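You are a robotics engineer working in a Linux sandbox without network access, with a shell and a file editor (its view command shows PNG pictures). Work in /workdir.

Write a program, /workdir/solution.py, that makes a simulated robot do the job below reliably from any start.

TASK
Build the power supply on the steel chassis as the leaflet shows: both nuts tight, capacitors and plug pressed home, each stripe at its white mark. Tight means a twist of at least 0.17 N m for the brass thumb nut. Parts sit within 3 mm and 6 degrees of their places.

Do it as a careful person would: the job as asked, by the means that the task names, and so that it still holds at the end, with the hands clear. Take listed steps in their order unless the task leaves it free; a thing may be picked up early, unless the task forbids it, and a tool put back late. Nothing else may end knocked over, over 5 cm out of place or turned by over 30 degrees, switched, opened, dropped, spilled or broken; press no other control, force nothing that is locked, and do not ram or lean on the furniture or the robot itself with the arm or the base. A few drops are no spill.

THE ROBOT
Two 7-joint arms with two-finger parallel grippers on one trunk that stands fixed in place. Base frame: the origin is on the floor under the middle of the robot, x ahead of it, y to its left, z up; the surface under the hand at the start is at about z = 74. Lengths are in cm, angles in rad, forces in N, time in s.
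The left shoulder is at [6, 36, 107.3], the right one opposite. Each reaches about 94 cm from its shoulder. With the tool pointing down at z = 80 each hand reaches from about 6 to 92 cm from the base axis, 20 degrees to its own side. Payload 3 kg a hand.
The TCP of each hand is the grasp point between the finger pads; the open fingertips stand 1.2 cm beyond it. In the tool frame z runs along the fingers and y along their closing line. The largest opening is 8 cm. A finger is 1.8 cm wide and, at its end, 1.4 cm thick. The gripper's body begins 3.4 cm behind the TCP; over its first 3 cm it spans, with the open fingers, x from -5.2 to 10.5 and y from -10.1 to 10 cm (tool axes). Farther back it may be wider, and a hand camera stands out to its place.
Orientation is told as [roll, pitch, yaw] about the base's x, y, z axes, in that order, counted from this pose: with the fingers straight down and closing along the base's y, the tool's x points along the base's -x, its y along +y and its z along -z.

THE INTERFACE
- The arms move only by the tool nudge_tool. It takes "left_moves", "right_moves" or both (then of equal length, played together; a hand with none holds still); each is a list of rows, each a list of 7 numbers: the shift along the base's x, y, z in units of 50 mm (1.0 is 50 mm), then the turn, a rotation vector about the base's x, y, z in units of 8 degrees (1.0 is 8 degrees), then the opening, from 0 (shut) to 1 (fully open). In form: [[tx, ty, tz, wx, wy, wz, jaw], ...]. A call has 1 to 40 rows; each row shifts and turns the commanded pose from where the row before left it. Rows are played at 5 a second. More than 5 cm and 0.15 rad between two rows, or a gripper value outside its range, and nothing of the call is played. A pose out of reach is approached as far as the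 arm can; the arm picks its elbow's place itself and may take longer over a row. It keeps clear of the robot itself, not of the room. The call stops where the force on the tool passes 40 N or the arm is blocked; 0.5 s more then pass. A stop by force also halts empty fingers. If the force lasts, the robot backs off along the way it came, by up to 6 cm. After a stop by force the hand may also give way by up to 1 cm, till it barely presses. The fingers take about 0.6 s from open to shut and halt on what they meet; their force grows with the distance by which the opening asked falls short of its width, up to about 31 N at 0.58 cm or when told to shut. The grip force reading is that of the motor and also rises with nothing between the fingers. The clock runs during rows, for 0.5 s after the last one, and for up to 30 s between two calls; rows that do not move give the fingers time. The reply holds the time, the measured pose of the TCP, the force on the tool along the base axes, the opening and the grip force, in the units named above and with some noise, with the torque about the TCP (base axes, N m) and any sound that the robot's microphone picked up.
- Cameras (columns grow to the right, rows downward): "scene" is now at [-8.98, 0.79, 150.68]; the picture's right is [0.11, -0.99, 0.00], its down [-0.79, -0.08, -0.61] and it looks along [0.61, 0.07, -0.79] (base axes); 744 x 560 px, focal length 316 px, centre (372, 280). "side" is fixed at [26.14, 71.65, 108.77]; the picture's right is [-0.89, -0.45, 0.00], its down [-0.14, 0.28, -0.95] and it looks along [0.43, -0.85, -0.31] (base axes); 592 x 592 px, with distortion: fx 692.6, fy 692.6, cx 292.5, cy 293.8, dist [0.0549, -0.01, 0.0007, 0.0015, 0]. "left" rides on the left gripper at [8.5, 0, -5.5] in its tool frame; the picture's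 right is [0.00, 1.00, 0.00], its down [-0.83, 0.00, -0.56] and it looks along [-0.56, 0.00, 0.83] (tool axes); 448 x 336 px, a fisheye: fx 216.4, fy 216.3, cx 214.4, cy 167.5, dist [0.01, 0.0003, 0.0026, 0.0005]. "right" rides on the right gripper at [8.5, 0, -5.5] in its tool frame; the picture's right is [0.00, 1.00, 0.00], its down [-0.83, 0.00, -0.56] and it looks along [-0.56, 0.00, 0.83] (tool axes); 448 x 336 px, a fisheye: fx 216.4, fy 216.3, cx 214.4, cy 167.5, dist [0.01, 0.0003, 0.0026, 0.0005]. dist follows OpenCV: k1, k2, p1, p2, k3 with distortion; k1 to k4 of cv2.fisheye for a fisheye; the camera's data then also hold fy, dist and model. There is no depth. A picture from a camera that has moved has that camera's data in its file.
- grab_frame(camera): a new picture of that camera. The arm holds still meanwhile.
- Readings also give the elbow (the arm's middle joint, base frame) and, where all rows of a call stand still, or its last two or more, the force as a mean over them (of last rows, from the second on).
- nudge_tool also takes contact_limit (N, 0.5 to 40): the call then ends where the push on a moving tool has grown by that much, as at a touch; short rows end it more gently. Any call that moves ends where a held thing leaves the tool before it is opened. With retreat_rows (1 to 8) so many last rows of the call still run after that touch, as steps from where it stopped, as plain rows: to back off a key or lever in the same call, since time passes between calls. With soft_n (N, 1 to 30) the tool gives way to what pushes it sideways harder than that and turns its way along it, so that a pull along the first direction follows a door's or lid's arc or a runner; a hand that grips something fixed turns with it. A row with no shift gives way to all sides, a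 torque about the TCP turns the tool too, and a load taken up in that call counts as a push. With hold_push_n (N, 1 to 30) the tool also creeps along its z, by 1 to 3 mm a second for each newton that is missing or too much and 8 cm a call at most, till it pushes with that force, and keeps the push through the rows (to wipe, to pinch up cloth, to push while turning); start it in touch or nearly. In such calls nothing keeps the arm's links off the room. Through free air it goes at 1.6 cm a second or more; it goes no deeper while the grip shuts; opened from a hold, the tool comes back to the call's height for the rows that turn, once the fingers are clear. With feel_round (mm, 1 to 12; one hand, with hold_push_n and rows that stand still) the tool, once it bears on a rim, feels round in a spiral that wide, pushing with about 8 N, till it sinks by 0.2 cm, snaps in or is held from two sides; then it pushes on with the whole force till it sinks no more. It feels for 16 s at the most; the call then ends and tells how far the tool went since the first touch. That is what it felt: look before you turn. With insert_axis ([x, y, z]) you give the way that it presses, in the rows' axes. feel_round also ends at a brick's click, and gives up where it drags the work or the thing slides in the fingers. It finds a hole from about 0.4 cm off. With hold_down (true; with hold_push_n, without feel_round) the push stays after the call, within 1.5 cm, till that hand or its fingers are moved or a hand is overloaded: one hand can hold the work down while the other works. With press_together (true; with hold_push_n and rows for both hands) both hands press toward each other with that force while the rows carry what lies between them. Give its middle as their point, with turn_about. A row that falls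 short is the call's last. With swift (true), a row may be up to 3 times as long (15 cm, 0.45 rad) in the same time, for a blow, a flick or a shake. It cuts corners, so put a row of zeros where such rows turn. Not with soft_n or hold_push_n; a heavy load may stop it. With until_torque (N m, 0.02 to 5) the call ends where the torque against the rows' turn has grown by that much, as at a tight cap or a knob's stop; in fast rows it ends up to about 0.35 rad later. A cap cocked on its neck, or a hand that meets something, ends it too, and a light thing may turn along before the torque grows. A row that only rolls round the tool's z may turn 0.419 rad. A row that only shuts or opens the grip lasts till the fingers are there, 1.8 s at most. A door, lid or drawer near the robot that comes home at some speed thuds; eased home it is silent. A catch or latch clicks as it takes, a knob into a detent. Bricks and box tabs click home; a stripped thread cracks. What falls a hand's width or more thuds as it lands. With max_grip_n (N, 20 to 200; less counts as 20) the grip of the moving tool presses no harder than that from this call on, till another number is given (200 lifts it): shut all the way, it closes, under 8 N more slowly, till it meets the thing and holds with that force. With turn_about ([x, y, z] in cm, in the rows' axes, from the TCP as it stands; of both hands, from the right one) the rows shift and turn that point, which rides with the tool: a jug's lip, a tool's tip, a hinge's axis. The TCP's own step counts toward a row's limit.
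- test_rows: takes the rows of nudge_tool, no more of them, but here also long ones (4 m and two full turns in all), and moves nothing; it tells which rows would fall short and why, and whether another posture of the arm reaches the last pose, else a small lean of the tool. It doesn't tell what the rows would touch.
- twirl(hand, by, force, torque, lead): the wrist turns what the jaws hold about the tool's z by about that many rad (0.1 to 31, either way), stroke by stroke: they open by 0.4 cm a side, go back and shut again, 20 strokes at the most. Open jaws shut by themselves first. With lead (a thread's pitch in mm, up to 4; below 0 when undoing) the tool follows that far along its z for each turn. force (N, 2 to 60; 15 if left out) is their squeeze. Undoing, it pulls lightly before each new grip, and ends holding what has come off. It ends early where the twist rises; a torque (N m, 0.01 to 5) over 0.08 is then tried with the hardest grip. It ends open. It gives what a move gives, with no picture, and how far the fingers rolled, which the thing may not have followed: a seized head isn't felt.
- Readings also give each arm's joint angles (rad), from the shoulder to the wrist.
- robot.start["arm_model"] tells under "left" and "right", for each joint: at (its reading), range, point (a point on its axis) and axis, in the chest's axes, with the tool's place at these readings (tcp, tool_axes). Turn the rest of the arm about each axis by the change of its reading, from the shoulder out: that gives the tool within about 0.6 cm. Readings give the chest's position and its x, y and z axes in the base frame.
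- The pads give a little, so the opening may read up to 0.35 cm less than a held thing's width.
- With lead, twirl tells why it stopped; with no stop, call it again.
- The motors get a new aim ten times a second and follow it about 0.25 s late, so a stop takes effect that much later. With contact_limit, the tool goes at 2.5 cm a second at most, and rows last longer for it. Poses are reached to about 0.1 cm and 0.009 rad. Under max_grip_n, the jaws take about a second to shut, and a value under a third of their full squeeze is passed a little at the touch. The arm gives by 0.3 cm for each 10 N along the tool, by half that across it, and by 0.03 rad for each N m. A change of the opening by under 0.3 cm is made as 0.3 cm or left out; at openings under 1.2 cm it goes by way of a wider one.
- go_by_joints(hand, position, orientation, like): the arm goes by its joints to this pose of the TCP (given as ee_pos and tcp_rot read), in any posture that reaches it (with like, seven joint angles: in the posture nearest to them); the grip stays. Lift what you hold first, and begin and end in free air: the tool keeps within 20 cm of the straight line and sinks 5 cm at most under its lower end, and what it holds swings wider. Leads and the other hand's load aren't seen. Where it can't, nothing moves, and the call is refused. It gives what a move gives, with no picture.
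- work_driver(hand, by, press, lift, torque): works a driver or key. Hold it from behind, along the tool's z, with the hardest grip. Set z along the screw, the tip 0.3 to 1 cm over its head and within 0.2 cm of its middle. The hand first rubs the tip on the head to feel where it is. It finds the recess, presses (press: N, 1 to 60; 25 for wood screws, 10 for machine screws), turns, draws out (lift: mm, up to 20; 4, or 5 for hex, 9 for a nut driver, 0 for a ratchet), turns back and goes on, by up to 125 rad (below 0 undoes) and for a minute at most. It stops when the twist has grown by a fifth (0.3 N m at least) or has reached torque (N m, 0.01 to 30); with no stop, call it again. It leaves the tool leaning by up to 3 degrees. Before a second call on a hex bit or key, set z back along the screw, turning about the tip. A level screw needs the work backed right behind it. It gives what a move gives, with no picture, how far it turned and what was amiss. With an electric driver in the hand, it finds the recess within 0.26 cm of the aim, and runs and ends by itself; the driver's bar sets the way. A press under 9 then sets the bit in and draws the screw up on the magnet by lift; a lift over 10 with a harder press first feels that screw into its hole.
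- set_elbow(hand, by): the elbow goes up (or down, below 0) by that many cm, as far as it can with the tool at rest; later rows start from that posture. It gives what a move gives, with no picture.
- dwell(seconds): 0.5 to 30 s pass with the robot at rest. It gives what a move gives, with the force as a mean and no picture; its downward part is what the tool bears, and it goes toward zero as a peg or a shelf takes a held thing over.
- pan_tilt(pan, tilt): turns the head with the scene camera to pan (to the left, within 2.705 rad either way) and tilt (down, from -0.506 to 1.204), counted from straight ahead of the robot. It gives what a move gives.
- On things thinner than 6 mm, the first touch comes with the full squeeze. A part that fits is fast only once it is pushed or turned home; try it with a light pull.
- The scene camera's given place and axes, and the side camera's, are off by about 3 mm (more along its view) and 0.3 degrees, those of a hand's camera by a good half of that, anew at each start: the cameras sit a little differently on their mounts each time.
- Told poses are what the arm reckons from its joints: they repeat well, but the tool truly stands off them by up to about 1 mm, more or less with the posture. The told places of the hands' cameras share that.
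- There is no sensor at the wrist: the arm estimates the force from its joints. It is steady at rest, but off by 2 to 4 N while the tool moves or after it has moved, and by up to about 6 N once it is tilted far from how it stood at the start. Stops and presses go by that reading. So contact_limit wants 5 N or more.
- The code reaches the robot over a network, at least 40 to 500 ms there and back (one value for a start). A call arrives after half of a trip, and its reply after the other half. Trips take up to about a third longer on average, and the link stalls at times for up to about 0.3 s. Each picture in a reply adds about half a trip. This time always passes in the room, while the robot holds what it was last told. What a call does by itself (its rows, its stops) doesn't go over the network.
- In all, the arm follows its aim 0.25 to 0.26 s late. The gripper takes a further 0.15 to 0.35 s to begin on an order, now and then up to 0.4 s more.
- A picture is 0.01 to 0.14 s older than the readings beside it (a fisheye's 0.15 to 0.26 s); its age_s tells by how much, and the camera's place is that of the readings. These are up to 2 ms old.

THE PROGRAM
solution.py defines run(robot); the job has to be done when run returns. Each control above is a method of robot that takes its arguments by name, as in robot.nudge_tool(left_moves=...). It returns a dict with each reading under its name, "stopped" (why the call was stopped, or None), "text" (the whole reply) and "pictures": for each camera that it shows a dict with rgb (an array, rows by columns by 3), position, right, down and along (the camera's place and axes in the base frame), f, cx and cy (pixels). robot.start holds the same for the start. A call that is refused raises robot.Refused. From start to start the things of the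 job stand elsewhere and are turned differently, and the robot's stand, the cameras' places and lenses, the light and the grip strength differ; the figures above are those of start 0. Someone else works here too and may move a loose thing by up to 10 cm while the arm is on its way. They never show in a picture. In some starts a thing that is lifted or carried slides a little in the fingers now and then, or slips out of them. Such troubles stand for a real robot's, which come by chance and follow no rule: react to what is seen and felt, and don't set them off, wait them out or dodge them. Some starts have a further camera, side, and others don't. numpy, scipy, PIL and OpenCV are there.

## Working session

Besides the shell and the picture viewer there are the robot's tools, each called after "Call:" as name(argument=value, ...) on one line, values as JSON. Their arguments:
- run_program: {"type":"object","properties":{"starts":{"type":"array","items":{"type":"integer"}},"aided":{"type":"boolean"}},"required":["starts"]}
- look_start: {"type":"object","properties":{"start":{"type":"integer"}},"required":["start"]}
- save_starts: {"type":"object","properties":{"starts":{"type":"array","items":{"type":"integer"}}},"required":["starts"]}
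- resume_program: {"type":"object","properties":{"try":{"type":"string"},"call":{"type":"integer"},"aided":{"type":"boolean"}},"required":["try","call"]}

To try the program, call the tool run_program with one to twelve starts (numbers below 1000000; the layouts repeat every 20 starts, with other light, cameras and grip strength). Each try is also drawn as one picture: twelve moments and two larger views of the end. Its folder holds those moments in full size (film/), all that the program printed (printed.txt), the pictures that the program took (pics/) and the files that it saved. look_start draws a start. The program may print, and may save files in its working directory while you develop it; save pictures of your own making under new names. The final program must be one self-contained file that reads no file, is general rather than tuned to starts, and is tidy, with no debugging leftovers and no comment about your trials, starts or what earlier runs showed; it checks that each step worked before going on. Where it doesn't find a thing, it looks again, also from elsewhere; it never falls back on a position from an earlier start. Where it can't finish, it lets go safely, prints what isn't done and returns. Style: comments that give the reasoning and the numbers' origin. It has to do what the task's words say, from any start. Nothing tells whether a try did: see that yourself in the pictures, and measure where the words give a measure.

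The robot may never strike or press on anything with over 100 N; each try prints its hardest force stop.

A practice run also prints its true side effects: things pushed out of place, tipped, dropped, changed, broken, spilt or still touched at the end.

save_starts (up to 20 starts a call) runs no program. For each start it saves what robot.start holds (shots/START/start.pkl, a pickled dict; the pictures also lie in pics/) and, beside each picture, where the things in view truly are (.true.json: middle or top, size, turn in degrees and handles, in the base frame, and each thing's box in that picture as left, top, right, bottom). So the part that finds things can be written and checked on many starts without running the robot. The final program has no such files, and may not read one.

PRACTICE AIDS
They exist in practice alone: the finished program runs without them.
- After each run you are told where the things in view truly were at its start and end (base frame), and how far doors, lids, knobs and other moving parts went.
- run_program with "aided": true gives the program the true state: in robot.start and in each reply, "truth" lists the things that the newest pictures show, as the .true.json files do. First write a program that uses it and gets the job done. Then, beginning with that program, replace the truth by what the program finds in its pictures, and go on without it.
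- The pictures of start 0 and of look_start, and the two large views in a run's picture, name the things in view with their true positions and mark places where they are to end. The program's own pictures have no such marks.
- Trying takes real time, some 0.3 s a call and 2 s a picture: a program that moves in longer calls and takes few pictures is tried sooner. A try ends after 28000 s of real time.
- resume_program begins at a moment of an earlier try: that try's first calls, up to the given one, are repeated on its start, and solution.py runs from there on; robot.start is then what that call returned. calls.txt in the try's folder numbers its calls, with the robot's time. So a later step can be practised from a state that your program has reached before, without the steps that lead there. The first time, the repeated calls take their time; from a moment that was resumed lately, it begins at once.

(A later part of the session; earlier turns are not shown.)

Call:
run_program(starts=[100,101,102,103,104,105,106,107,108,109])

```text
start 100: the program ran to its end; ended at 1744 s after 847 calls; force stops 0; side effects: none; picture: runs/029_start100/film.png
truly, at the start (base frame, cm): steel chassis middle [62.3, 5.0, 77.1], turned -90.0 degrees; rubber disc middle [48.7, 24.7, 76.3], turned 93.0 degrees; rubber disc middle [55.7, 25.1, 76.3], turned 93.0 degrees; steel disc middle [62.7, 25.5, 76.3], turned 93.0 degrees; ring transformer middle [46.1, 9.7, 75.5], turned 179.0 degrees; finned heat sink middle [46.8, -9.2, 75.0], turned -24.0 degrees; square rectifier middle [72.7, 6.7, 74.9], turned -143.0 degrees; brass thumb nut middle [53.7, -10.7, 75.2], turned -25.0 degrees; brass thumb nut middle [48.7, -20.5, 75.2], turned 108.0 degrees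; blue capacitor middle [69.6, -27.3, 75.5], turned -69.0 degrees; blue capacitor middle [55.4, -24.2, 75.5], turned -167.0 degrees; orange terminal plug middle [61.2, -12.2, 75.9], turned 92.0 degrees; capacitor block middle [67.0, -12.0, 74.7], turned -88.0 degrees; blue banana plug middle [65.7, -35.6, 74.6], turned 90.0 degrees; blue banana lead middle [53.5, -38.2, 74.3]; peg board middle [55.7, 25.1, 75.3], turned -87.0 degrees
truly, at the end (base frame, cm): steel chassis middle [62.0, 5.0, 77.1], turned -91.0 degrees; rubber disc middle [62.2, 12.4, 79.0], turned 99.0 degrees; rubber disc middle [62.2, 12.4, 75.7], turned 76.0 degrees; steel disc middle [62.2, 12.3, 79.3], turned 77.0 degrees; ring transformer middle [62.2, 12.4, 77.4], turned -168.0 degrees; finned heat sink middle [62.0, 4.4, 76.6], turned -91.0 degrees; square rectifier middle [61.9, 4.4, 76.8], turned 179.0 degrees; brass thumb nut middle [62.0, 4.4, 77.9], turned -38.0 degrees; brass thumb nut middle [62.1, 12.4, 80.7], turned 87.0 degrees; blue capacitor middle [61.3, -3.0, 78.2], turned 89.0 degrees; blue capacitor middle [65.4, -3.1, 78.2], turned 89.0 degrees; orange terminal plug middle [57.5, -2.9, 77.0], turned 89.0 degrees; brown mailer right front ear middle [48.1, 56.4, 74.1], turned to -0.0 degrees (shut 90.0, open 0.0); brown mailer front wall middle [48.0, 68.0, 74.1], turned to -0.0 degrees (shut 90.0, open 0.0); red banana lead middle [53.5, -50.2, 74.3]; brown mailer left front ear middle [48.1, 79.7, 74.1], turned to -0.0 degrees (shut 90.0, open 0.0)
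truly, parts that move: brown mailer right front ear turns from 90 (shut) to 0 (open) degrees: -0 at the start, -0 to -0 on the way, -0 at the end; brown mailer front wall turns from 90 (shut) to 0 (open) degrees: -0 at the start, -0 to -0 on the way, -0 at the end; brown mailer left front ear turns from 90 (shut) to 0 (open) degrees: -0 at the start, -0 to -0 on the way, -0 at the end; brown mailer right inner wall turns from 90 (shut) to 0 (open) degrees: 0 at the start, 0 to 0 on the way, 0 at the end; brown mailer right wall top turns from 90 (shut) to 0 (open) degrees: 0 at the start, 0 to 0 on the way, 0 at the end; brown mailer right outer wall turns from 90 (shut) to 0 (open) degrees: -0 at the start, -0 to -0 on the way, -0 at the end
Setback: the rectifier slipped out.
The power supply is built.

start 101: the program ran to its end; ended at 1704 s after 795 calls; force stops 0; side effects: none; picture: runs/029_start101/film.png
truly, at the start (base frame, cm): steel chassis middle [58.7, -3.3, 77.1], turned -99.0 degrees; rubber disc middle [50.2, 21.0, 76.3], turned 81.0 degrees; rubber disc middle [57.1, 19.9, 76.3], turned 81.0 degrees; steel disc middle [64.0, 18.8, 76.3], turned 81.0 degrees; ring transformer middle [41.2, 16.4, 75.5], turned -178.0 degrees; finned heat sink middle [41.5, -8.7, 75.0], turned -37.0 degrees; square rectifier middle [43.2, -16.4, 74.9], turned -65.0 degrees; brass thumb nut middle [38.7, -21.3, 75.2], turned 95.0 degrees; brass thumb nut middle [40.1, -27.7, 75.2], turned -154.0 degrees; blue capacitor middle [53.4, -34.2, 75.5], turned -135.0 degrees; blue capacitor middle [60.0, -24.2, 77.2], turned 86.0 degrees; orange terminal plug middle [47.7, -25.2, 74.7], turned 173.0 degrees; peg board middle [57.1, 19.9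, 75.3], turned -99.0 degrees; capacitor block middle [60.0, -24.2, 74.7], turned -94.0 degrees; leaflet middle [80.9, 0.1, 87.3], turned -93.0 degrees; brown mailer right inner wall middle [52.5, 37.1, 74.1], turned to 0.0 degrees (shut 90.0, open 0.0)
truly, at the end (base frame, cm): steel chassis middle [58.5, -3.3, 77.1], turned -100.0 degrees; rubber disc middle [59.7, 4.0, 79.0], turned 62.0 degrees; rubber disc middle [59.7, 4.0, 75.7], turned 71.0 degrees; steel disc middle [59.8, 4.0, 79.3], turned 72.0 degrees; ring transformer middle [59.7, 3.9, 77.4], turned -175.0 degrees; finned heat sink middle [58.4, -3.9, 76.6], turned -100.0 degrees; square rectifier middle [58.4, -4.0, 76.8], turned -100.0 degrees; brass thumb nut middle [58.4, -3.9, 77.9], turned 80.0 degrees; brass thumb nut middle [59.7, 4.0, 80.7], turned -170.0 degrees; blue capacitor middle [56.6, -11.1, 78.2], turned 80.0 degrees; blue capacitor middle [60.6, -11.8, 78.2], turned 80.0 degrees; orange terminal plug middle [52.9, -10.4, 77.0], turned 80.0 degrees; brown mailer front wall middle [43.0, 58.0, 74.1], turned to -0.0 degrees (shut 90.0, open 0.0); brown mailer left front ear middle [43.1, 69.7, 74.1], turned to -0.0 degrees (shut 90.0, open 0.0); red banana lead middle [48.5, -60.2, 74.3]; brown mailer right front ear middle [43.1, 46.4, 74.1], turned to -0.0 degrees (shut 90.0, open 0.0)
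truly, parts that move: brown mailer right inner wall turns from 90 (shut) to 0 (open) degrees: 0 at the start, 0 to 0 on the way, 0 at the end; brown mailer front wall turns from 90 (shut) to 0 (open) degrees: -0 at the start, -0 to -0 on the way, -0 at the end; brown mailer left front ear turns from 90 (shut) to 0 (open) degrees: -0 at the start, -0 to -0 on the way, -0 at the end; brown mailer right front ear turns from 90 (shut) to 0 (open) degrees: -0 at the start, -0 to -0 on the way, -0 at the end; brown mailer right wall top turns from 90 (shut) to 0 (open) degrees: 0 at the start, 0 to 0 on the way, 0 at the end; brown mailer right outer wall turns from 90 (shut) to 0 (open) degrees: -0 at the start, -0 to -0 on the way, -0 at the end
The power supply is built.

start 102: the program ran to its end; ended at 1612 s after 796 calls; force stops 0; side effects: none; picture: runs/029_start102/film.png
truly, at the start (base frame, cm): steel chassis middle [52.3, 5.0, 77.1], turned -90.0 degrees; rubber disc middle [41.3, 30.8, 76.3], turned 74.0 degrees; rubber disc middle [48.0, 28.9, 76.3], turned 74.0 degrees; steel disc middle [54.8, 27.0, 76.3], turned 74.0 degrees; ring transformer middle [37.7, 12.0, 75.5], turned 76.0 degrees; finned heat sink middle [41.8, -22.8, 75.0], turned 13.0 degrees; square rectifier middle [41.4, -2.8, 74.9], turned -133.0 degrees; brass thumb nut middle [40.4, -13.3, 75.2], turned -164.0 degrees; brass thumb nut middle [30.5, -15.8, 75.2], turned 19.0 degrees; blue capacitor middle [62.0, -22.3, 75.5], turned -30.0 degrees; blue capacitor middle [52.1, -24.7, 75.5], turned 122.0 degrees; orange terminal plug middle [39.6, -8.4, 74.7], turned -179.0 degrees; capacitor block middle [54.3, -15.5, 74.7], turned -90.0 degrees;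 peg board middle [48.0, 28.9, 75.3], turned -106.0 degrees; blue banana plug middle [55.7, -35.6, 74.6], turned 90.0 degrees; blue banana plug middle [55.7, -40.8, 74.6], turned 90.0 degrees
truly, at the end (base frame, cm): steel chassis middle [51.4, 5.1, 77.1], turned -92.0 degrees; rubber disc middle [51.7, 12.5, 79.0], turned 57.0 degrees; rubber disc middle [51.7, 12.5, 75.7], turned 58.0 degrees; steel disc middle [51.7, 12.6, 79.3], turned 58.0 degrees; ring transformer middle [51.7, 12.5, 77.4], turned 89.0 degrees; finned heat sink middle [51.4, 4.5, 76.6], turned 88.0 degrees; square rectifier middle [51.4, 4.5, 76.8], turned -92.0 degrees; brass thumb nut middle [51.4, 4.5, 77.9], turned 167.0 degrees; brass thumb nut middle [51.7, 12.5, 80.7], turned 25.0 degrees; blue capacitor middle [50.6, -2.8, 78.2], turned 88.0 degrees; blue capacitor middle [54.6, -3.0, 78.2], turned 88.0 degrees; orange terminal plug middle [46.8, -2.7, 77.0], turned 88.0 degrees; brown mailer right front ear middle [38.1, 56.4, 74.1], turned to -0.0 degrees (shut 90.0, open 0.0); brown mailer front wall middle [38.0, 68.0, 74.1], turned to -0.0 degrees (shut 90.0, open 0.0); red banana lead middle [43.5, -50.2, 74.3]; brown mailer right outer wall middle [47.6, 55.0, 74.1], turned to -0.0 degrees (shut 90.0, open 0.0)
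truly, parts that move: brown mailer right front ear turns from 90 (shut) to 0 (open) degrees: -0 at the start, -0 to -0 on the way, -0 at the end; brown mailer front wall turns from 90 (shut) to 0 (open) degrees: -0 at the start, -0 to -0 on the way, -0 at the end; brown mailer right outer wall turns from 90 (shut) to 0 (open) degrees: -0 at the start, -0 to -0 on the way, -0 at the end; brown mailer right inner wall turns from 90 (shut) to 0 (open) degrees: 0 at the start, 0 to 0 on the way, 0 at the end; brown mailer right wall top turns from 90 (shut) to 0 (open) degrees: 0 at the start, 0 to 0 on the way, 0 at the end
The power supply is built.

start 103: the program ran to its end; ended at 1502 s after 777 calls; force stops 0; side effects: none; picture: runs/029_start103/film.png
truly, at the start (base frame, cm): steel chassis middle [47.3, 5.0, 77.1], turned -90.0 degrees; rubber disc middle [41.5, 25.4, 76.3], turned 116.0 degrees; rubber disc middle [47.8, 28.5, 76.3], turned 116.0 degrees; steel disc middle [54.0, 31.6, 76.3], turned 116.0 degrees; ring transformer middle [29.6, 21.0, 75.5], turned 1.0 degrees; finned heat sink middle [32.7, -2.7, 75.0], turned 160.0 degrees; square rectifier middle [59.1, 15.5, 74.9], turned -75.0 degrees; brass thumb nut middle [36.9, -13.3, 75.2], turned -169.0 degrees; brass thumb nut middle [31.1, -11.4, 75.2], turned 117.0 degrees; blue capacitor middle [57.5, -12.9, 77.2], turned 83.0 degrees; blue capacitor middle [52.2, -22.0, 75.5], turned 139.0 degrees; orange terminal plug middle [39.3, -24.6, 74.7], turned 152.0 degrees; peg board middle [47.8, 28.5, 75.3], turned -64.0 degrees; brown mailer right inner wall middle [42.5, 47.1, 74.1], turned to 0.0 degrees (shut 90.0, open 0.0); capacitor block middle [51.6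, -12.2, 74.7], turned -97.0 degrees; brown mailer right wall top middle [42.5, 51.0, 74.1], turned to 0.0 degrees (shut 90.0, open 0.0)
truly, at the end (base frame, cm): steel chassis middle [46.5, 5.5, 77.1], turned -91.0 degrees; rubber disc middle [46.6, 13.0, 75.7], turned 71.0 degrees; rubber disc middle [46.6, 12.9, 79.0], turned 71.0 degrees; steel disc middle [46.5, 12.9, 79.3], turned 86.0 degrees; ring transformer middle [46.5, 12.9, 77.4], turned -29.0 degrees; finned heat sink middle [46.5, 4.9, 76.6], turned 90.0 degrees; square rectifier middle [46.5, 4.9, 76.8], turned 179.0 degrees; brass thumb nut middle [46.5, 4.9, 77.9], turned -167.0 degrees; brass thumb nut middle [46.5, 12.9, 80.7], turned 116.0 degrees; blue capacitor middle [45.9, -2.5, 78.2], turned 89.0 degrees; blue capacitor middle [49.9, -2.5, 78.2], turned 89.0 degrees; orange terminal plug middle [42.1, -2.4, 77.0], turned 89.0 degrees; brown mailer front wall middle [33.0, 68.0, 74.1], turned to -0.0 degrees (shut 90.0, open 0.0); red banana lead middle [38.5, -50.2, 74.3]; brown mailer right outer wall middle [42.5, 55.0, 74.1], turned to -0.0 degrees (shut 90.0, open 0.0); brown mailer middle [42.5, 68.0, 74.1], turned -90.0 degrees
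truly, parts that move: brown mailer right inner wall turns from 90 (shut) to 0 (open) degrees: 0 at the start, 0 to 0 on the way, 0 at the end; brown mailer right wall top turns from 90 (shut) to 0 (open) degrees: 0 at the start, 0 to 0 on the way, 0 at the end; brown mailer right front ear turns from 90 (shut) to 0 (open) degrees: -0 at the start, -0 to -0 on the way, -0 at the end; brown mailer front wall turns from 90 (shut) to 0 (open) degrees: -0 at the start, -0 to -0 on the way, -0 at the end; brown mailer right outer wall turns from 90 (shut) to 0 (open) degrees: -0 at the start, -0 to -0 on the way, -0 at the end; brown mailer right back ear turns from 90 (shut) to 0 (open) degrees: 0 at the start, 0 to 0 on the way, 0 at the end
The power supply is built.

start 104: the program ran to its end; ended at 2519 s after 1104 calls; force stops 0; side effects: none; picture: runs/029_start104/film.png
truly, at the start (base frame, cm): steel chassis middle [50.1, -1.3, 77.1], turned 80.0 degrees; rubber disc middle [41.3, 27.6, 76.3], turned 73.0 degrees; rubber disc middle [48.0, 25.6, 76.3], turned 73.0 degrees; steel disc middle [54.7, 23.5, 76.3], turned 73.0 degrees; ring transformer middle [32.6, 12.2, 75.5], turned -43.0 degrees; finned heat sink middle [36.7, 0.2, 75.0], turned -98.0 degrees; square rectifier middle [32.9, 22.2, 74.9], turned 12.0 degrees; brass thumb nut middle [36.2, -7.4, 75.2], turned 108.0 degrees; brass thumb nut middle [29.6, -20.4, 75.2], turned -23.0 degrees; blue capacitor middle [56.2, -19.7, 77.2], turned 92.0 degrees; blue capacitor middle [56.7, -29.0, 75.5], turned 123.0 degrees; orange terminal plug middle [38.3, -15.1, 74.7], turned 107.0 degrees; leaflet middle [71.1, 2.1, 87.3], turned -88.0 degrees; capacitor block middle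 [50.2, -19.9, 74.7], turned -88.0 degrees; peg board middle [48.0, 25.6, 75.3], turned -107.0 degrees; brown mailer right inner wall middle [42.5, 42.1, 74.1], turned to 0.0 degrees (shut 90.0, open 0.0)
truly, at the end (base frame, cm): steel chassis middle [49.7, -1.3, 77.1], turned 81.0 degrees; rubber disc middle [48.6, -8.5, 79.0], turned 34.0 degrees; rubber disc middle [48.6, -8.6, 75.7], turned 49.0 degrees; steel disc middle [48.6, -8.6, 79.3], turned -10.0 degrees; ring transformer middle [48.6, -8.6, 77.4], turned -66.0 degrees; finned heat sink middle [49.8, -0.7, 76.6], turned -99.0 degrees; square rectifier middle [49.8, -0.7, 76.8], turned -8.0 degrees; brass thumb nut middle [48.6, -8.6, 80.7], turned -31.0 degrees; brass thumb nut middle [49.8, -0.7, 77.9], turned -6.0 degrees; blue capacitor middle [51.4, 6.6, 78.2], turned -99.0 degrees; blue capacitor middle [47.5, 7.2, 78.2], turned -99.0 degrees; orange terminal plug middle [55.2, 6.0, 77.0], turned -99.0 degrees; brown mailer front wall middle [33.0, 63.0, 74.1], turned to -0.0 degrees (shut 90.0, open 0.0); red banana lead middle [38.5, -55.2, 74.3]; brown mailer right front ear middle [33.1, 51.4, 74.1], turned to -0.0 degrees (shut 90.0, open 0.0); brown mailer middle [42.5, 63.0, 74.1], turned -90.0 degrees
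truly, parts that move: brown mailer right inner wall turns from 90 (shut) to 0 (open) degrees: 0 at the start, 0 to 0 on the way, 0 at the end; brown mailer front wall turns from 90 (shut) to 0 (open) degrees: -0 at the start, -0 to -0 on the way, -0 at the end; brown mailer right front ear turns from 90 (shut) to 0 (open) degrees: -0 at the start, -0 to -0 on the way, -0 at the end; brown mailer left front ear turns from 90 (shut) to 0 (open) degrees: -0 at the start, -0 to -0 on the way, -0 at the end; brown mailer right wall top turns from 90 (shut) to 0 (open) degrees: 0 at the start, 0 to 0 on the way, 0 at the end; brown mailer right outer wall turns from 90 (shut) to 0 (open) degrees: -0 at the start, -0 to -0 on the way, -0 at the end
Setback: the steel disc slipped out.
Setback: the thumb nut is not where it was.
Setback: the thumb nut slipped out.
Setback: the thumb nut has turned in the fingers.
Setback: the capacitor slipped out.
The power supply is built.

start 105: the program ran to its end; ended at 1959 s after 873 calls; force stops 0; side effects: none; picture: runs/029_start105/film.png
truly, at the start (base frame, cm): steel chassis middle [51.4, 4.7, 77.1], turned -169.0 degrees; rubber disc middle [40.2, 27.4, 76.3], turned 82.0 degrees; rubber disc middle [47.2, 26.4, 76.3], turned 82.0 degrees; steel disc middle [54.1, 25.5, 76.3], turned 82.0 degrees; ring transformer middle [37.2, -10.6, 75.5], turned -161.0 degrees; finned heat sink middle [28.8, 17.8, 75.0], turned 111.0 degrees; square rectifier middle [61.6, -7.9, 74.9], turned 91.0 degrees; brass thumb nut middle [30.8, -0.7, 75.2], turned -65.0 degrees; brass thumb nut middle [38.1, -30.1, 75.2], turned -15.0 degrees; blue capacitor middle [55.1, -10.3, 75.5], turned 101.0 degrees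; blue capacitor middle [49.7, -28.5, 75.5], turned -140.0 degrees; orange terminal plug middle [43.5, -20.5, 75.9], turned 90.0 degrees; leaflet middle [75.0, 0.0, 87.3], turned -90.0 degrees; peg board middle [47.2, 26.4, 75.3], turned -98.0 degrees; capacitor block middle [49.3, -20.5, 74.7], turned -90.0 degrees; brown mailer right inner wall middle [42.5, 42.1, 74.1], turned to 0.0 degrees (shut 90.0, open 0.0)
truly, at the end (base frame, cm): steel chassis middle [51.1, 4.7, 77.1], turned -168.0 degrees; rubber disc middle [58.4, 6.2, 79.0], turned 64.0 degrees; rubber disc middle [58.4, 6.3, 75.7], turned 64.0 degrees; steel disc middle [58.4, 6.2, 79.3], turned 64.0 degrees; ring transformer middle [58.3, 6.2, 77.4], turned -118.0 degrees; finned heat sink middle [50.5, 4.6, 76.6], turned 12.0 degrees; square rectifier middle [50.6, 4.6, 76.8], turned 102.0 degrees; brass thumb nut middle [50.5, 4.6, 77.9], turned -111.0 degrees; brass thumb nut middle [58.4, 6.2, 80.7], turned -22.0 degrees; blue capacitor middle [43.2, 3.5, 78.2], turned 12.0 degrees; blue capacitor middle [44.0, -0.4, 78.2], turned 12.0 degrees; orange terminal plug middle [42.4, 7.2, 77.0], turned 12.0 degrees; brown mailer front wall middle [33.0, 63.0, 74.1], turned to -0.0 degrees (shut 90.0, open 0.0); red banana lead middle [38.5, -55.2, 74.3]; brown mailer right front ear middle [33.1, 51.4, 74.1], turned to -0.0 degrees (shut 90.0, open 0.0); brown mailer middle [42.5, 63.0, 74.1], turned -90.0 degrees
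truly, parts that move: brown mailer right inner wall turns from 90 (shut) to 0 (open) degrees: 0 at the start, 0 to 0 on the way, 0 at the end; brown mailer front wall turns from 90 (shut) to 0 (open) degrees: -0 at the start, -0 to -0 on the way, -0 at the end; brown mailer right front ear turns from 90 (shut) to 0 (open) degrees: -0 at the start, -0 to -0 on the way, -0 at the end; brown mailer left front ear turns from 90 (shut) to 0 (open) degrees: -0 at the start, -0 to -0 on the way, -0 at the end; brown mailer right wall top turns from 90 (shut) to 0 (open) degrees: 0 at the start, 0 to 0 on the way, 0 at the end; brown mailer right outer wall turns from 90 (shut) to 0 (open) degrees: -0 at the start, -0 to -0 on the way, -0 at the end; brown mailer right back ear turns from 90 (shut) to 0 (open) degrees: 0 at the start, 0 to 0 on the way, 0 at the end
Setback: the capacitor is not where it was.
Setback: the plug slipped out.
The power supply is built.

start 106: the program ran to its end; ended at 1606 s after 717 calls; force stops 0; side effects: none; picture: runs/029_start106/film.png
truly, at the start (base frame, cm): steel chassis middle [56.5, 12.5, 77.1], turned -15.0 degrees; rubber disc middle [47.3, 28.0, 76.3], turned 87.0 degrees; rubber disc middle [54.3, 27.6, 76.3], turned 87.0 degrees; steel disc middle [61.3, 27.3, 76.3], turned 87.0 degrees; ring transformer middle [52.1, -2.1, 75.5], turned 34.0 degrees; finned heat sink middle [62.8, -8.4, 75.0], turned -58.0 degrees; square rectifier middle [34.7, -19.7, 74.9], turned -79.0 degrees; brass thumb nut middle [39.7, -0.6, 75.2], turned 79.0 degrees; brass thumb nut middle [35.2, -5.7, 75.2], turned 129.0 degrees; blue capacitor middle [60.7, -20.1, 77.2], turned 89.0 degrees; blue capacitor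 middle [54.7, -20.0, 77.2], turned 89.0 degrees; orange terminal plug middle [49.7, -9.7, 74.7], turned -117.0 degrees; peg board middle [54.3, 27.6, 75.3], turned -93.0 degrees; capacitor block middle [54.7, -20.0, 74.7], turned -91.0 degrees; blue banana plug middle [55.7, -35.6, 74.6], turned 90.0 degrees; blue banana plug middle [55.7, -40.8, 74.6], turned 90.0 degrees
truly, at the end (base frame, cm): steel chassis middle [56.1, 12.8, 77.1], turned -16.0 degrees; rubber disc middle [48.9, 14.8, 75.7], turned 71.0 degrees; rubber disc middle [49.0, 14.9, 79.0], turned 71.0 degrees; steel disc middle [49.0, 14.9, 79.3], turned 71.0 degrees; ring transformer middle [49.0, 14.9, 77.4], turned 48.0 degrees; finned heat sink middle [56.7, 12.7, 76.6], turned -15.0 degrees; square rectifier middle [56.7, 12.7, 76.8], turned -16.0 degrees; brass thumb nut middle [56.7, 12.7, 77.9], turned 86.0 degrees; brass thumb nut middle [49.0, 14.8, 80.7], turned 135.0 degrees; blue capacitor middle [64.8, 14.0, 78.2], turned 164.0 degrees; blue capacitor middle [63.7, 10.2, 78.2], turned 164.0 degrees; orange terminal plug middle [62.7, 6.5, 77.0], turned 164.0 degrees; brown mailer right front ear middle [38.1, 56.4, 74.1], turned to -0.0 degrees (shut 90.0, open 0.0); brown mailer front wall middle [38.0, 68.0, 74.1], turned to -0.0 degrees (shut 90.0, open 0.0); red banana lead middle [43.5, -50.2, 74.3]; brown mailer right outer wall middle [47.5, 55.0, 74.1], turned to -0.0 degrees (shut 90.0, open 0.0)
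truly, parts that move: brown mailer right front ear turns from 90 (shut) to 0 (open) degrees: -0 at the start, -0 to -0 on the way, -0 at the end; brown mailer front wall turns from 90 (shut) to 0 (open) degrees: -0 at the start, -0 to -0 on the way, -0 at the end; brown mailer right outer wall turns from 90 (shut) to 0 (open) degrees: -0 at the start, -0 to -0 on the way, -0 at the end; brown mailer right inner wall turns from 90 (shut) to 0 (open) degrees: 0 at the start, 0 to 0 on the way, 0 at the end; brown mailer right wall top turns from 90 (shut) to 0 (open) degrees: 0 at the start, 0 to 0 on the way, 0 at the end
The power supply is built.

start 107: the program ran to its end; ended at 1586 s after 799 calls; force stops 0; side effects: none; picture: runs/029_start107/film.png
truly, at the start (base frame, cm): steel chassis middle [57.3, 0.0, 77.1], turned -90.0 degrees; rubber disc middle [43.0, 21.2, 76.3], turned 95.0 degrees; rubber disc middle [50.0, 21.9, 76.3], turned 95.0 degrees; steel disc middle [57.0, 22.5, 76.3], turned 95.0 degrees; ring transformer middle [45.8, -9.6, 75.5], turned -16.0 degrees; finned heat sink middle [48.1, -32.0, 75.0], turned -52.0 degrees; square rectifier middle [68.9, -10.0, 74.9], turned -115.0 degrees; brass thumb nut middle [40.4, -20.0, 75.2], turned 51.0 degrees; brass thumb nut middle [41.1, -28.6, 75.2], turned 25.0 degrees; blue capacitor middle [70.6, -26.9, 75.5], turned 177.0 degrees; blue capacitor middle [58.2, -30.7, 75.5], turned -139.0 degrees; orange terminal plug middle [49.1, -18.9, 75.9], turned 95.0 degrees; peg board middle [50.0, 21.9, 75.3], turned -85.0 degrees; capacitor block middle [54.9, -18.4, 74.7], turned -85.0 degrees; blue banana plug middle [60.7, -40.6, 74.6], turned 90.0 degrees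; blue banana lead middle [48.5, -43.2, 74.3]
truly, at the end (base frame, cm): steel chassis middle [57.0, -0.1, 77.1], turned -90.0 degrees; rubber disc middle [57.1, 7.4, 79.0], turned 94.0 degrees; rubber disc middle [57.1, 7.3, 75.7], turned 65.0 degrees; steel disc middle [57.1, 7.3, 79.3], turned 80.0 degrees; ring transformer middle [57.1, 7.3, 77.4], turned 0.0 degrees; finned heat sink middle [57.0, -0.7, 76.6], turned -91.0 degrees; square rectifier middle [57.1, -0.6, 76.8], turned 0.0 degrees; brass thumb nut middle [57.0, -0.7, 77.9], turned 38.0 degrees; brass thumb nut middle [57.0, 7.3, 80.7], turned 30.0 degrees; blue capacitor middle [60.5, -8.1, 78.2], turned 90.0 degrees; blue capacitor middle [56.5, -8.1, 78.2], turned 90.0 degrees; orange terminal plug middle [52.7, -8.0, 77.0], turned 90.0 degrees; brown mailer front wall middle [43.0, 63.0, 74.1], turned to -0.0 degrees (shut 90.0, open 0.0); brown mailer right front ear middle [43.1, 51.4, 74.1], turned to -0.0 degrees (shut 90.0, open 0.0); red banana lead middle [48.5, -55.2, 74.3]; brown mailer left front ear middle [43.1, 74.7, 74.1], turned to -0.0 degrees (shut 90.0, open 0.0)
truly, parts that move: brown mailer front wall turns from 90 (shut) to 0 (open) degrees: -0 at the start, -0 to -0 on the way, -0 at the end; brown mailer right front ear turns from 90 (shut) to 0 (open) degrees: -0 at the start, -0 to -0 on the way, -0 at the end; brown mailer left front ear turns from 90 (shut) to 0 (open) degrees: -0 at the start, -0 to -0 on the way, -0 at the end; brown mailer right inner wall turns from 90 (shut) to 0 (open) degrees: 0 at the start, 0 to 0 on the way, 0 at the end; brown mailer right wall top turns from 90 (shut) to 0 (open) degrees: 0 at the start, 0 to 0 on the way, 0 at the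 end; brown mailer right outer wall turns from 90 (shut) to 0 (open) degrees: -0 at the start, -0 to -0 on the way, -0 at the end
Setback: the transformer is not where it was.
The power supply is built.

start 108: the program ran to its end; ended at 1693 s after 732 calls; force stops 0; side effects: none; picture: runs/029_start108/film.png
truly, at the start (base frame, cm): steel chassis middle [45.0, 8.6, 77.1], turned 86.0 degrees; rubber disc middle [40.1, 26.3, 76.3], turned 103.0 degrees; rubber disc middle [46.9, 27.9, 76.3], turned 103.0 degrees; steel disc middle [53.7, 29.5, 76.3], turned 103.0 degrees; ring transformer middle [31.0, 1.5, 75.5], turned -177.0 degrees; finned heat sink middle [31.3, 17.3, 75.0], turned 80.0 degrees; square rectifier middle [55.9, 1.4, 74.9], turned -177.0 degrees; brass thumb nut middle [31.7, -10.6, 75.2], turned 126.0 degrees; brass thumb nut middle [39.7, -8.7, 75.2], turned -153.0 degrees; blue capacitor middle [51.5, -18.5, 77.2], turned 99.0 degrees; blue capacitor middle [45.5, -19.5, 77.2], turned 99.0 degrees; orange terminal plug middle [51.5, -6.5, 74.7], turned 91.0 degrees; capacitor block middle [45.5, -19.5, 74.7], turned -81.0 degrees; peg board middle [46.9, 27.9, 75.3], turned -77.0 degrees; leaflet middle [73.3, 5.6, 87.3], turned -89.0 degrees; blue banana plug middle [50.7, -35.6, 74.6], turned 90.0 degrees
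truly, at the end (base frame, cm): steel chassis middle [44.9, 8.8, 77.1], turned 85.0 degrees; rubber disc middle [44.3, 1.4, 75.7], turned 53.0 degrees; rubber disc middle [44.4, 1.5, 79.0], turned 53.0 degrees; steel disc middle [44.3, 1.5, 79.3], turned 68.0 degrees; ring transformer middle [44.3, 1.5, 77.4], turned -168.0 degrees; finned heat sink middle [45.0, 9.4, 76.6], turned 85.0 degrees; square rectifier middle [45.0, 9.4, 76.8], turned -95.0 degrees; brass thumb nut middle [44.3, 1.4, 80.7], turned 86.0 degrees; brass thumb nut middle [45.0, 9.4, 77.9], turned 167.0 degrees; blue capacitor middle [46.2, 16.7, 78.2], turned -95.0 degrees; blue capacitor middle [42.2, 17.1, 78.2], turned -95.0 degrees; orange terminal plug middle [49.9, 16.4, 77.0], turned -95.0 degrees; brown mailer right front ear middle [33.1, 56.4, 74.1], turned to -0.0 degrees (shut 90.0, open 0.0); brown mailer front wall middle [33.0, 68.0, 74.1], turned to -0.0 degrees (shut 90.0, open 0.0); red banana lead middle [38.5, -50.2, 74.3]; brown mailer right outer wall middle [42.5, 55.0, 74.1], turned to -0.0 degrees (shut 90.0, open 0.0)
truly, parts that move: brown mailer right front ear turns from 90 (shut) to 0 (open) degrees: -0 at the start, -0 to -0 on the way, -0 at the end; brown mailer front wall turns from 90 (shut) to 0 (open) degrees: -0 at the start, -0 to -0 on the way, -0 at the end; brown mailer right outer wall turns from 90 (shut) to 0 (open) degrees: -0 at the start, -0 to -0 on the way, -0 at the end; brown mailer right inner wall turns from 90 (shut) to 0 (open) degrees: 0 at the start, 0 to 0 on the way, 0 at the end; brown mailer right wall top turns from 90 (shut) to 0 (open) degrees: 0 at the start, 0 to 0 on the way, 0 at the end; brown mailer right back ear turns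 from 90 (shut) to 0 (open) degrees: 0 at the start, 0 to 0 on the way, 0 at the end
The power supply is built.

start 109: the program ran to its end; ended at 1608 s after 836 calls; force stops 1, the hardest at 40 N; side effects: none; picture: runs/029_start109/film.png
truly, at the start (base frame, cm): steel chassis middle [47.3, -5.0, 77.1], turned -90.0 degrees; rubber disc middle [41.9, 15.7, 76.3], turned 121.0 degrees; rubber disc middle [47.9, 19.3, 76.3], turned 121.0 degrees; steel disc middle [53.9, 22.9, 76.3], turned 121.0 degrees; ring transformer middle [32.0, 4.7, 75.5], turned 89.0 degrees; finned heat sink middle [33.3, -6.7, 75.0], turned -145.0 degrees; square rectifier middle [58.4, -14.6, 74.9], turned -161.0 degrees; brass thumb nut middle [33.0, -21.9, 75.2], turned -165.0 degrees; brass thumb nut middle [38.1, -19.4, 75.2], turned 86.0 degrees; blue capacitor middle [61.0, -35.6, 75.5], turned 80.0 degrees; blue capacitor middle [50.9, -35.4, 75.5], turned -139.0 degrees; orange terminal plug middle [38.1, -34.2, 74.7], turned -125.0 degrees; capacitor block middle [49.3, -25.5, 74.7], turned -90.0 degrees; leaflet middle [73.2, -4.5, 87.3], turned -90.0 degrees; blue banana plug middle [50.7, -45.6, 74.6], turned 90.0 degrees; peg board middle [47.9, 19.3, 75.3], turned -59.0 degrees
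truly, at the end (base frame, cm): steel chassis middle [46.8, -4.7, 77.1], turned -89.0 degrees; rubber disc middle [46.7, 2.7, 75.7], turned 122.0 degrees; rubber disc middle [46.8, 2.7, 79.0], turned 122.0 degrees; steel disc middle [46.8, 2.8, 79.3], turned 92.0 degrees; ring transformer middle [46.7, 2.7, 77.4], turned 74.0 degrees; finned heat sink middle [46.9, -5.2, 76.6], turned -89.0 degrees; square rectifier middle [46.9, -5.3, 76.8], turned -90.0 degrees; brass thumb nut middle [46.8, 2.7, 80.7], turned 176.0 degrees; brass thumb nut middle [46.8, -5.3, 77.9], turned 64.0 degrees; blue capacitor middle [46.5, -12.7, 78.2], turned 91.0 degrees; blue capacitor middle [50.5, -12.6, 78.2], turned 91.0 degrees; orange terminal plug middle [42.6, -12.7, 77.0], turned 91.0 degrees; brown mailer front wall middle [33.0, 58.0, 74.1], turned to -0.0 degrees (shut 90.0, open 0.0); red banana lead middle [38.5, -60.2, 74.3]; brown mailer left front ear middle [33.1, 69.7, 74.1], turned to -0.0 degrees (shut 90.0, open 0.0); brown mailer middle [42.5, 58.0, 74.1], turned -90.0 degrees
truly, parts that move: brown mailer front wall turns from 90 (shut) to 0 (open) degrees: -0 at the start, -0 to -0 on the way, -0 at the end; brown mailer right front ear turns from 90 (shut) to 0 (open) degrees: -0 at the start, -0 to -0 on the way, -0 at the end; brown mailer right inner wall turns from 90 (shut) to 0 (open) degrees: 0 at the start, 0 to 0 on the way, 0 at the end; brown mailer right wall top turns from 90 (shut) to 0 (open) degrees: 0 at the start, 0 to 0 on the way, 0 at the end; brown mailer right outer wall turns from 90 (shut) to 0 (open) degrees: -0 at the start, -0 to -0 on the way, -0 at the end; brown mailer right back ear turns from 90 (shut) to 0 (open) degrees: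 0 at the start, 0 to 0 on the way, 0 at the end; brown mailer left front ear turns from 90 (shut) to 0 (open) degrees: -0 at the start, -0 to -0 on the way, -0 at the end
The power supply is built.
```

```bash
cd /workdir; ls runs/029_start109; head -c 1500 runs/029_start109/calls.txt; grep -n -i -E "force|stop" runs/029_start109/calls.txt | head -20; cat runs/029_start109/printed.txt; grep -h -o -i -E "crack[a-z]*|thud[a-z]*|strip[a-z]*" runs/02[138]*/out.txt | sort | uniq -c
```

```text
calls.txt
film
film.png
pics
printed.txt
solution.py
1 4.4 s nudge_tool
2 5.5 s set_elbow
3 6.8 s nudge_tool
4 8.6 s nudge_tool
5 9.7 s dwell
6 9.8 s grab_frame
7 12.4 s nudge_tool
8 13.5 s dwell
9 13.6 s grab_frame
10 16.1 s nudge_tool
11 17.1 s dwell
12 17.2 s grab_frame
13 19.7 s nudge_tool
14 20.7 s dwell
15 20.8 s grab_frame
16 24.3 s nudge_tool
17 25.3 s set_elbow
18 26.7 s nudge_tool
19 29.7 s nudge_tool
20 30.8 s dwell
21 30.8 s grab_frame
22 33.3 s nudge_tool
23 34.4 s dwell
24 34.4 s grab_frame
25 37.3 s nudge_tool
26 38.4 s dwell
27 38.4 s grab_frame
28 40.9 s nudge_tool
29 42.0 s dwell
30 42.1 s grab_frame
31 46.8 s nudge_tool
32 47.9 s dwell
33 47.9 s grab_frame
34 51.5 s nudge_tool
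35 52.8 s set_elbow
36 54.2 s nudge_tool
37 55.2 s dwell
38 55.3 s grab_frame
39 58.3 s nudge_tool
40 59.3 s dwell
41 59.4 s grab_frame
42 63.1 s nudge_tool
43 64.1 s set_elbow
44 65.5 s nudge_tool
45 66.5 s dwell
46 66.6 s grab_frame
47 70.9 s nudge_tool
48 72.3 s set_elbow
49 73.7 s nudge_tool
50 74.8 s dwell
51 74.8 s grab_frame
52 82.3 s nudge_tool
53 86.5 s nudge_tool
54 87.6 s dwell
55 87.6 s grab_frame
56 91.4 s nudge_tool
57 92.5 s dwell
58 92.5 s grab_frame
59 95.9 s nudge_tool
60 97.5 s set_elbow
61 98.8 s nudge_tool
62 99.9 s dwell
63 99.9 s grab_frame
64 103.7 s nudge_tool
65 105.0 s set_elbow
66 106.4 s nudge_tool
67 107.4 s dwell
68 107.5 s grab_frame
69 111.8 s nudge_tool
70 112.8 s set_elbow
71 114.2 s nudge_tool
72 115.2 s dwell
73 115.3 s grab_frame
74 139.5 s nudge_tool
75 140.6 s dwell
76 140.6 s grab_frame
77 144.6 The power supply is built.
      8 thud
```

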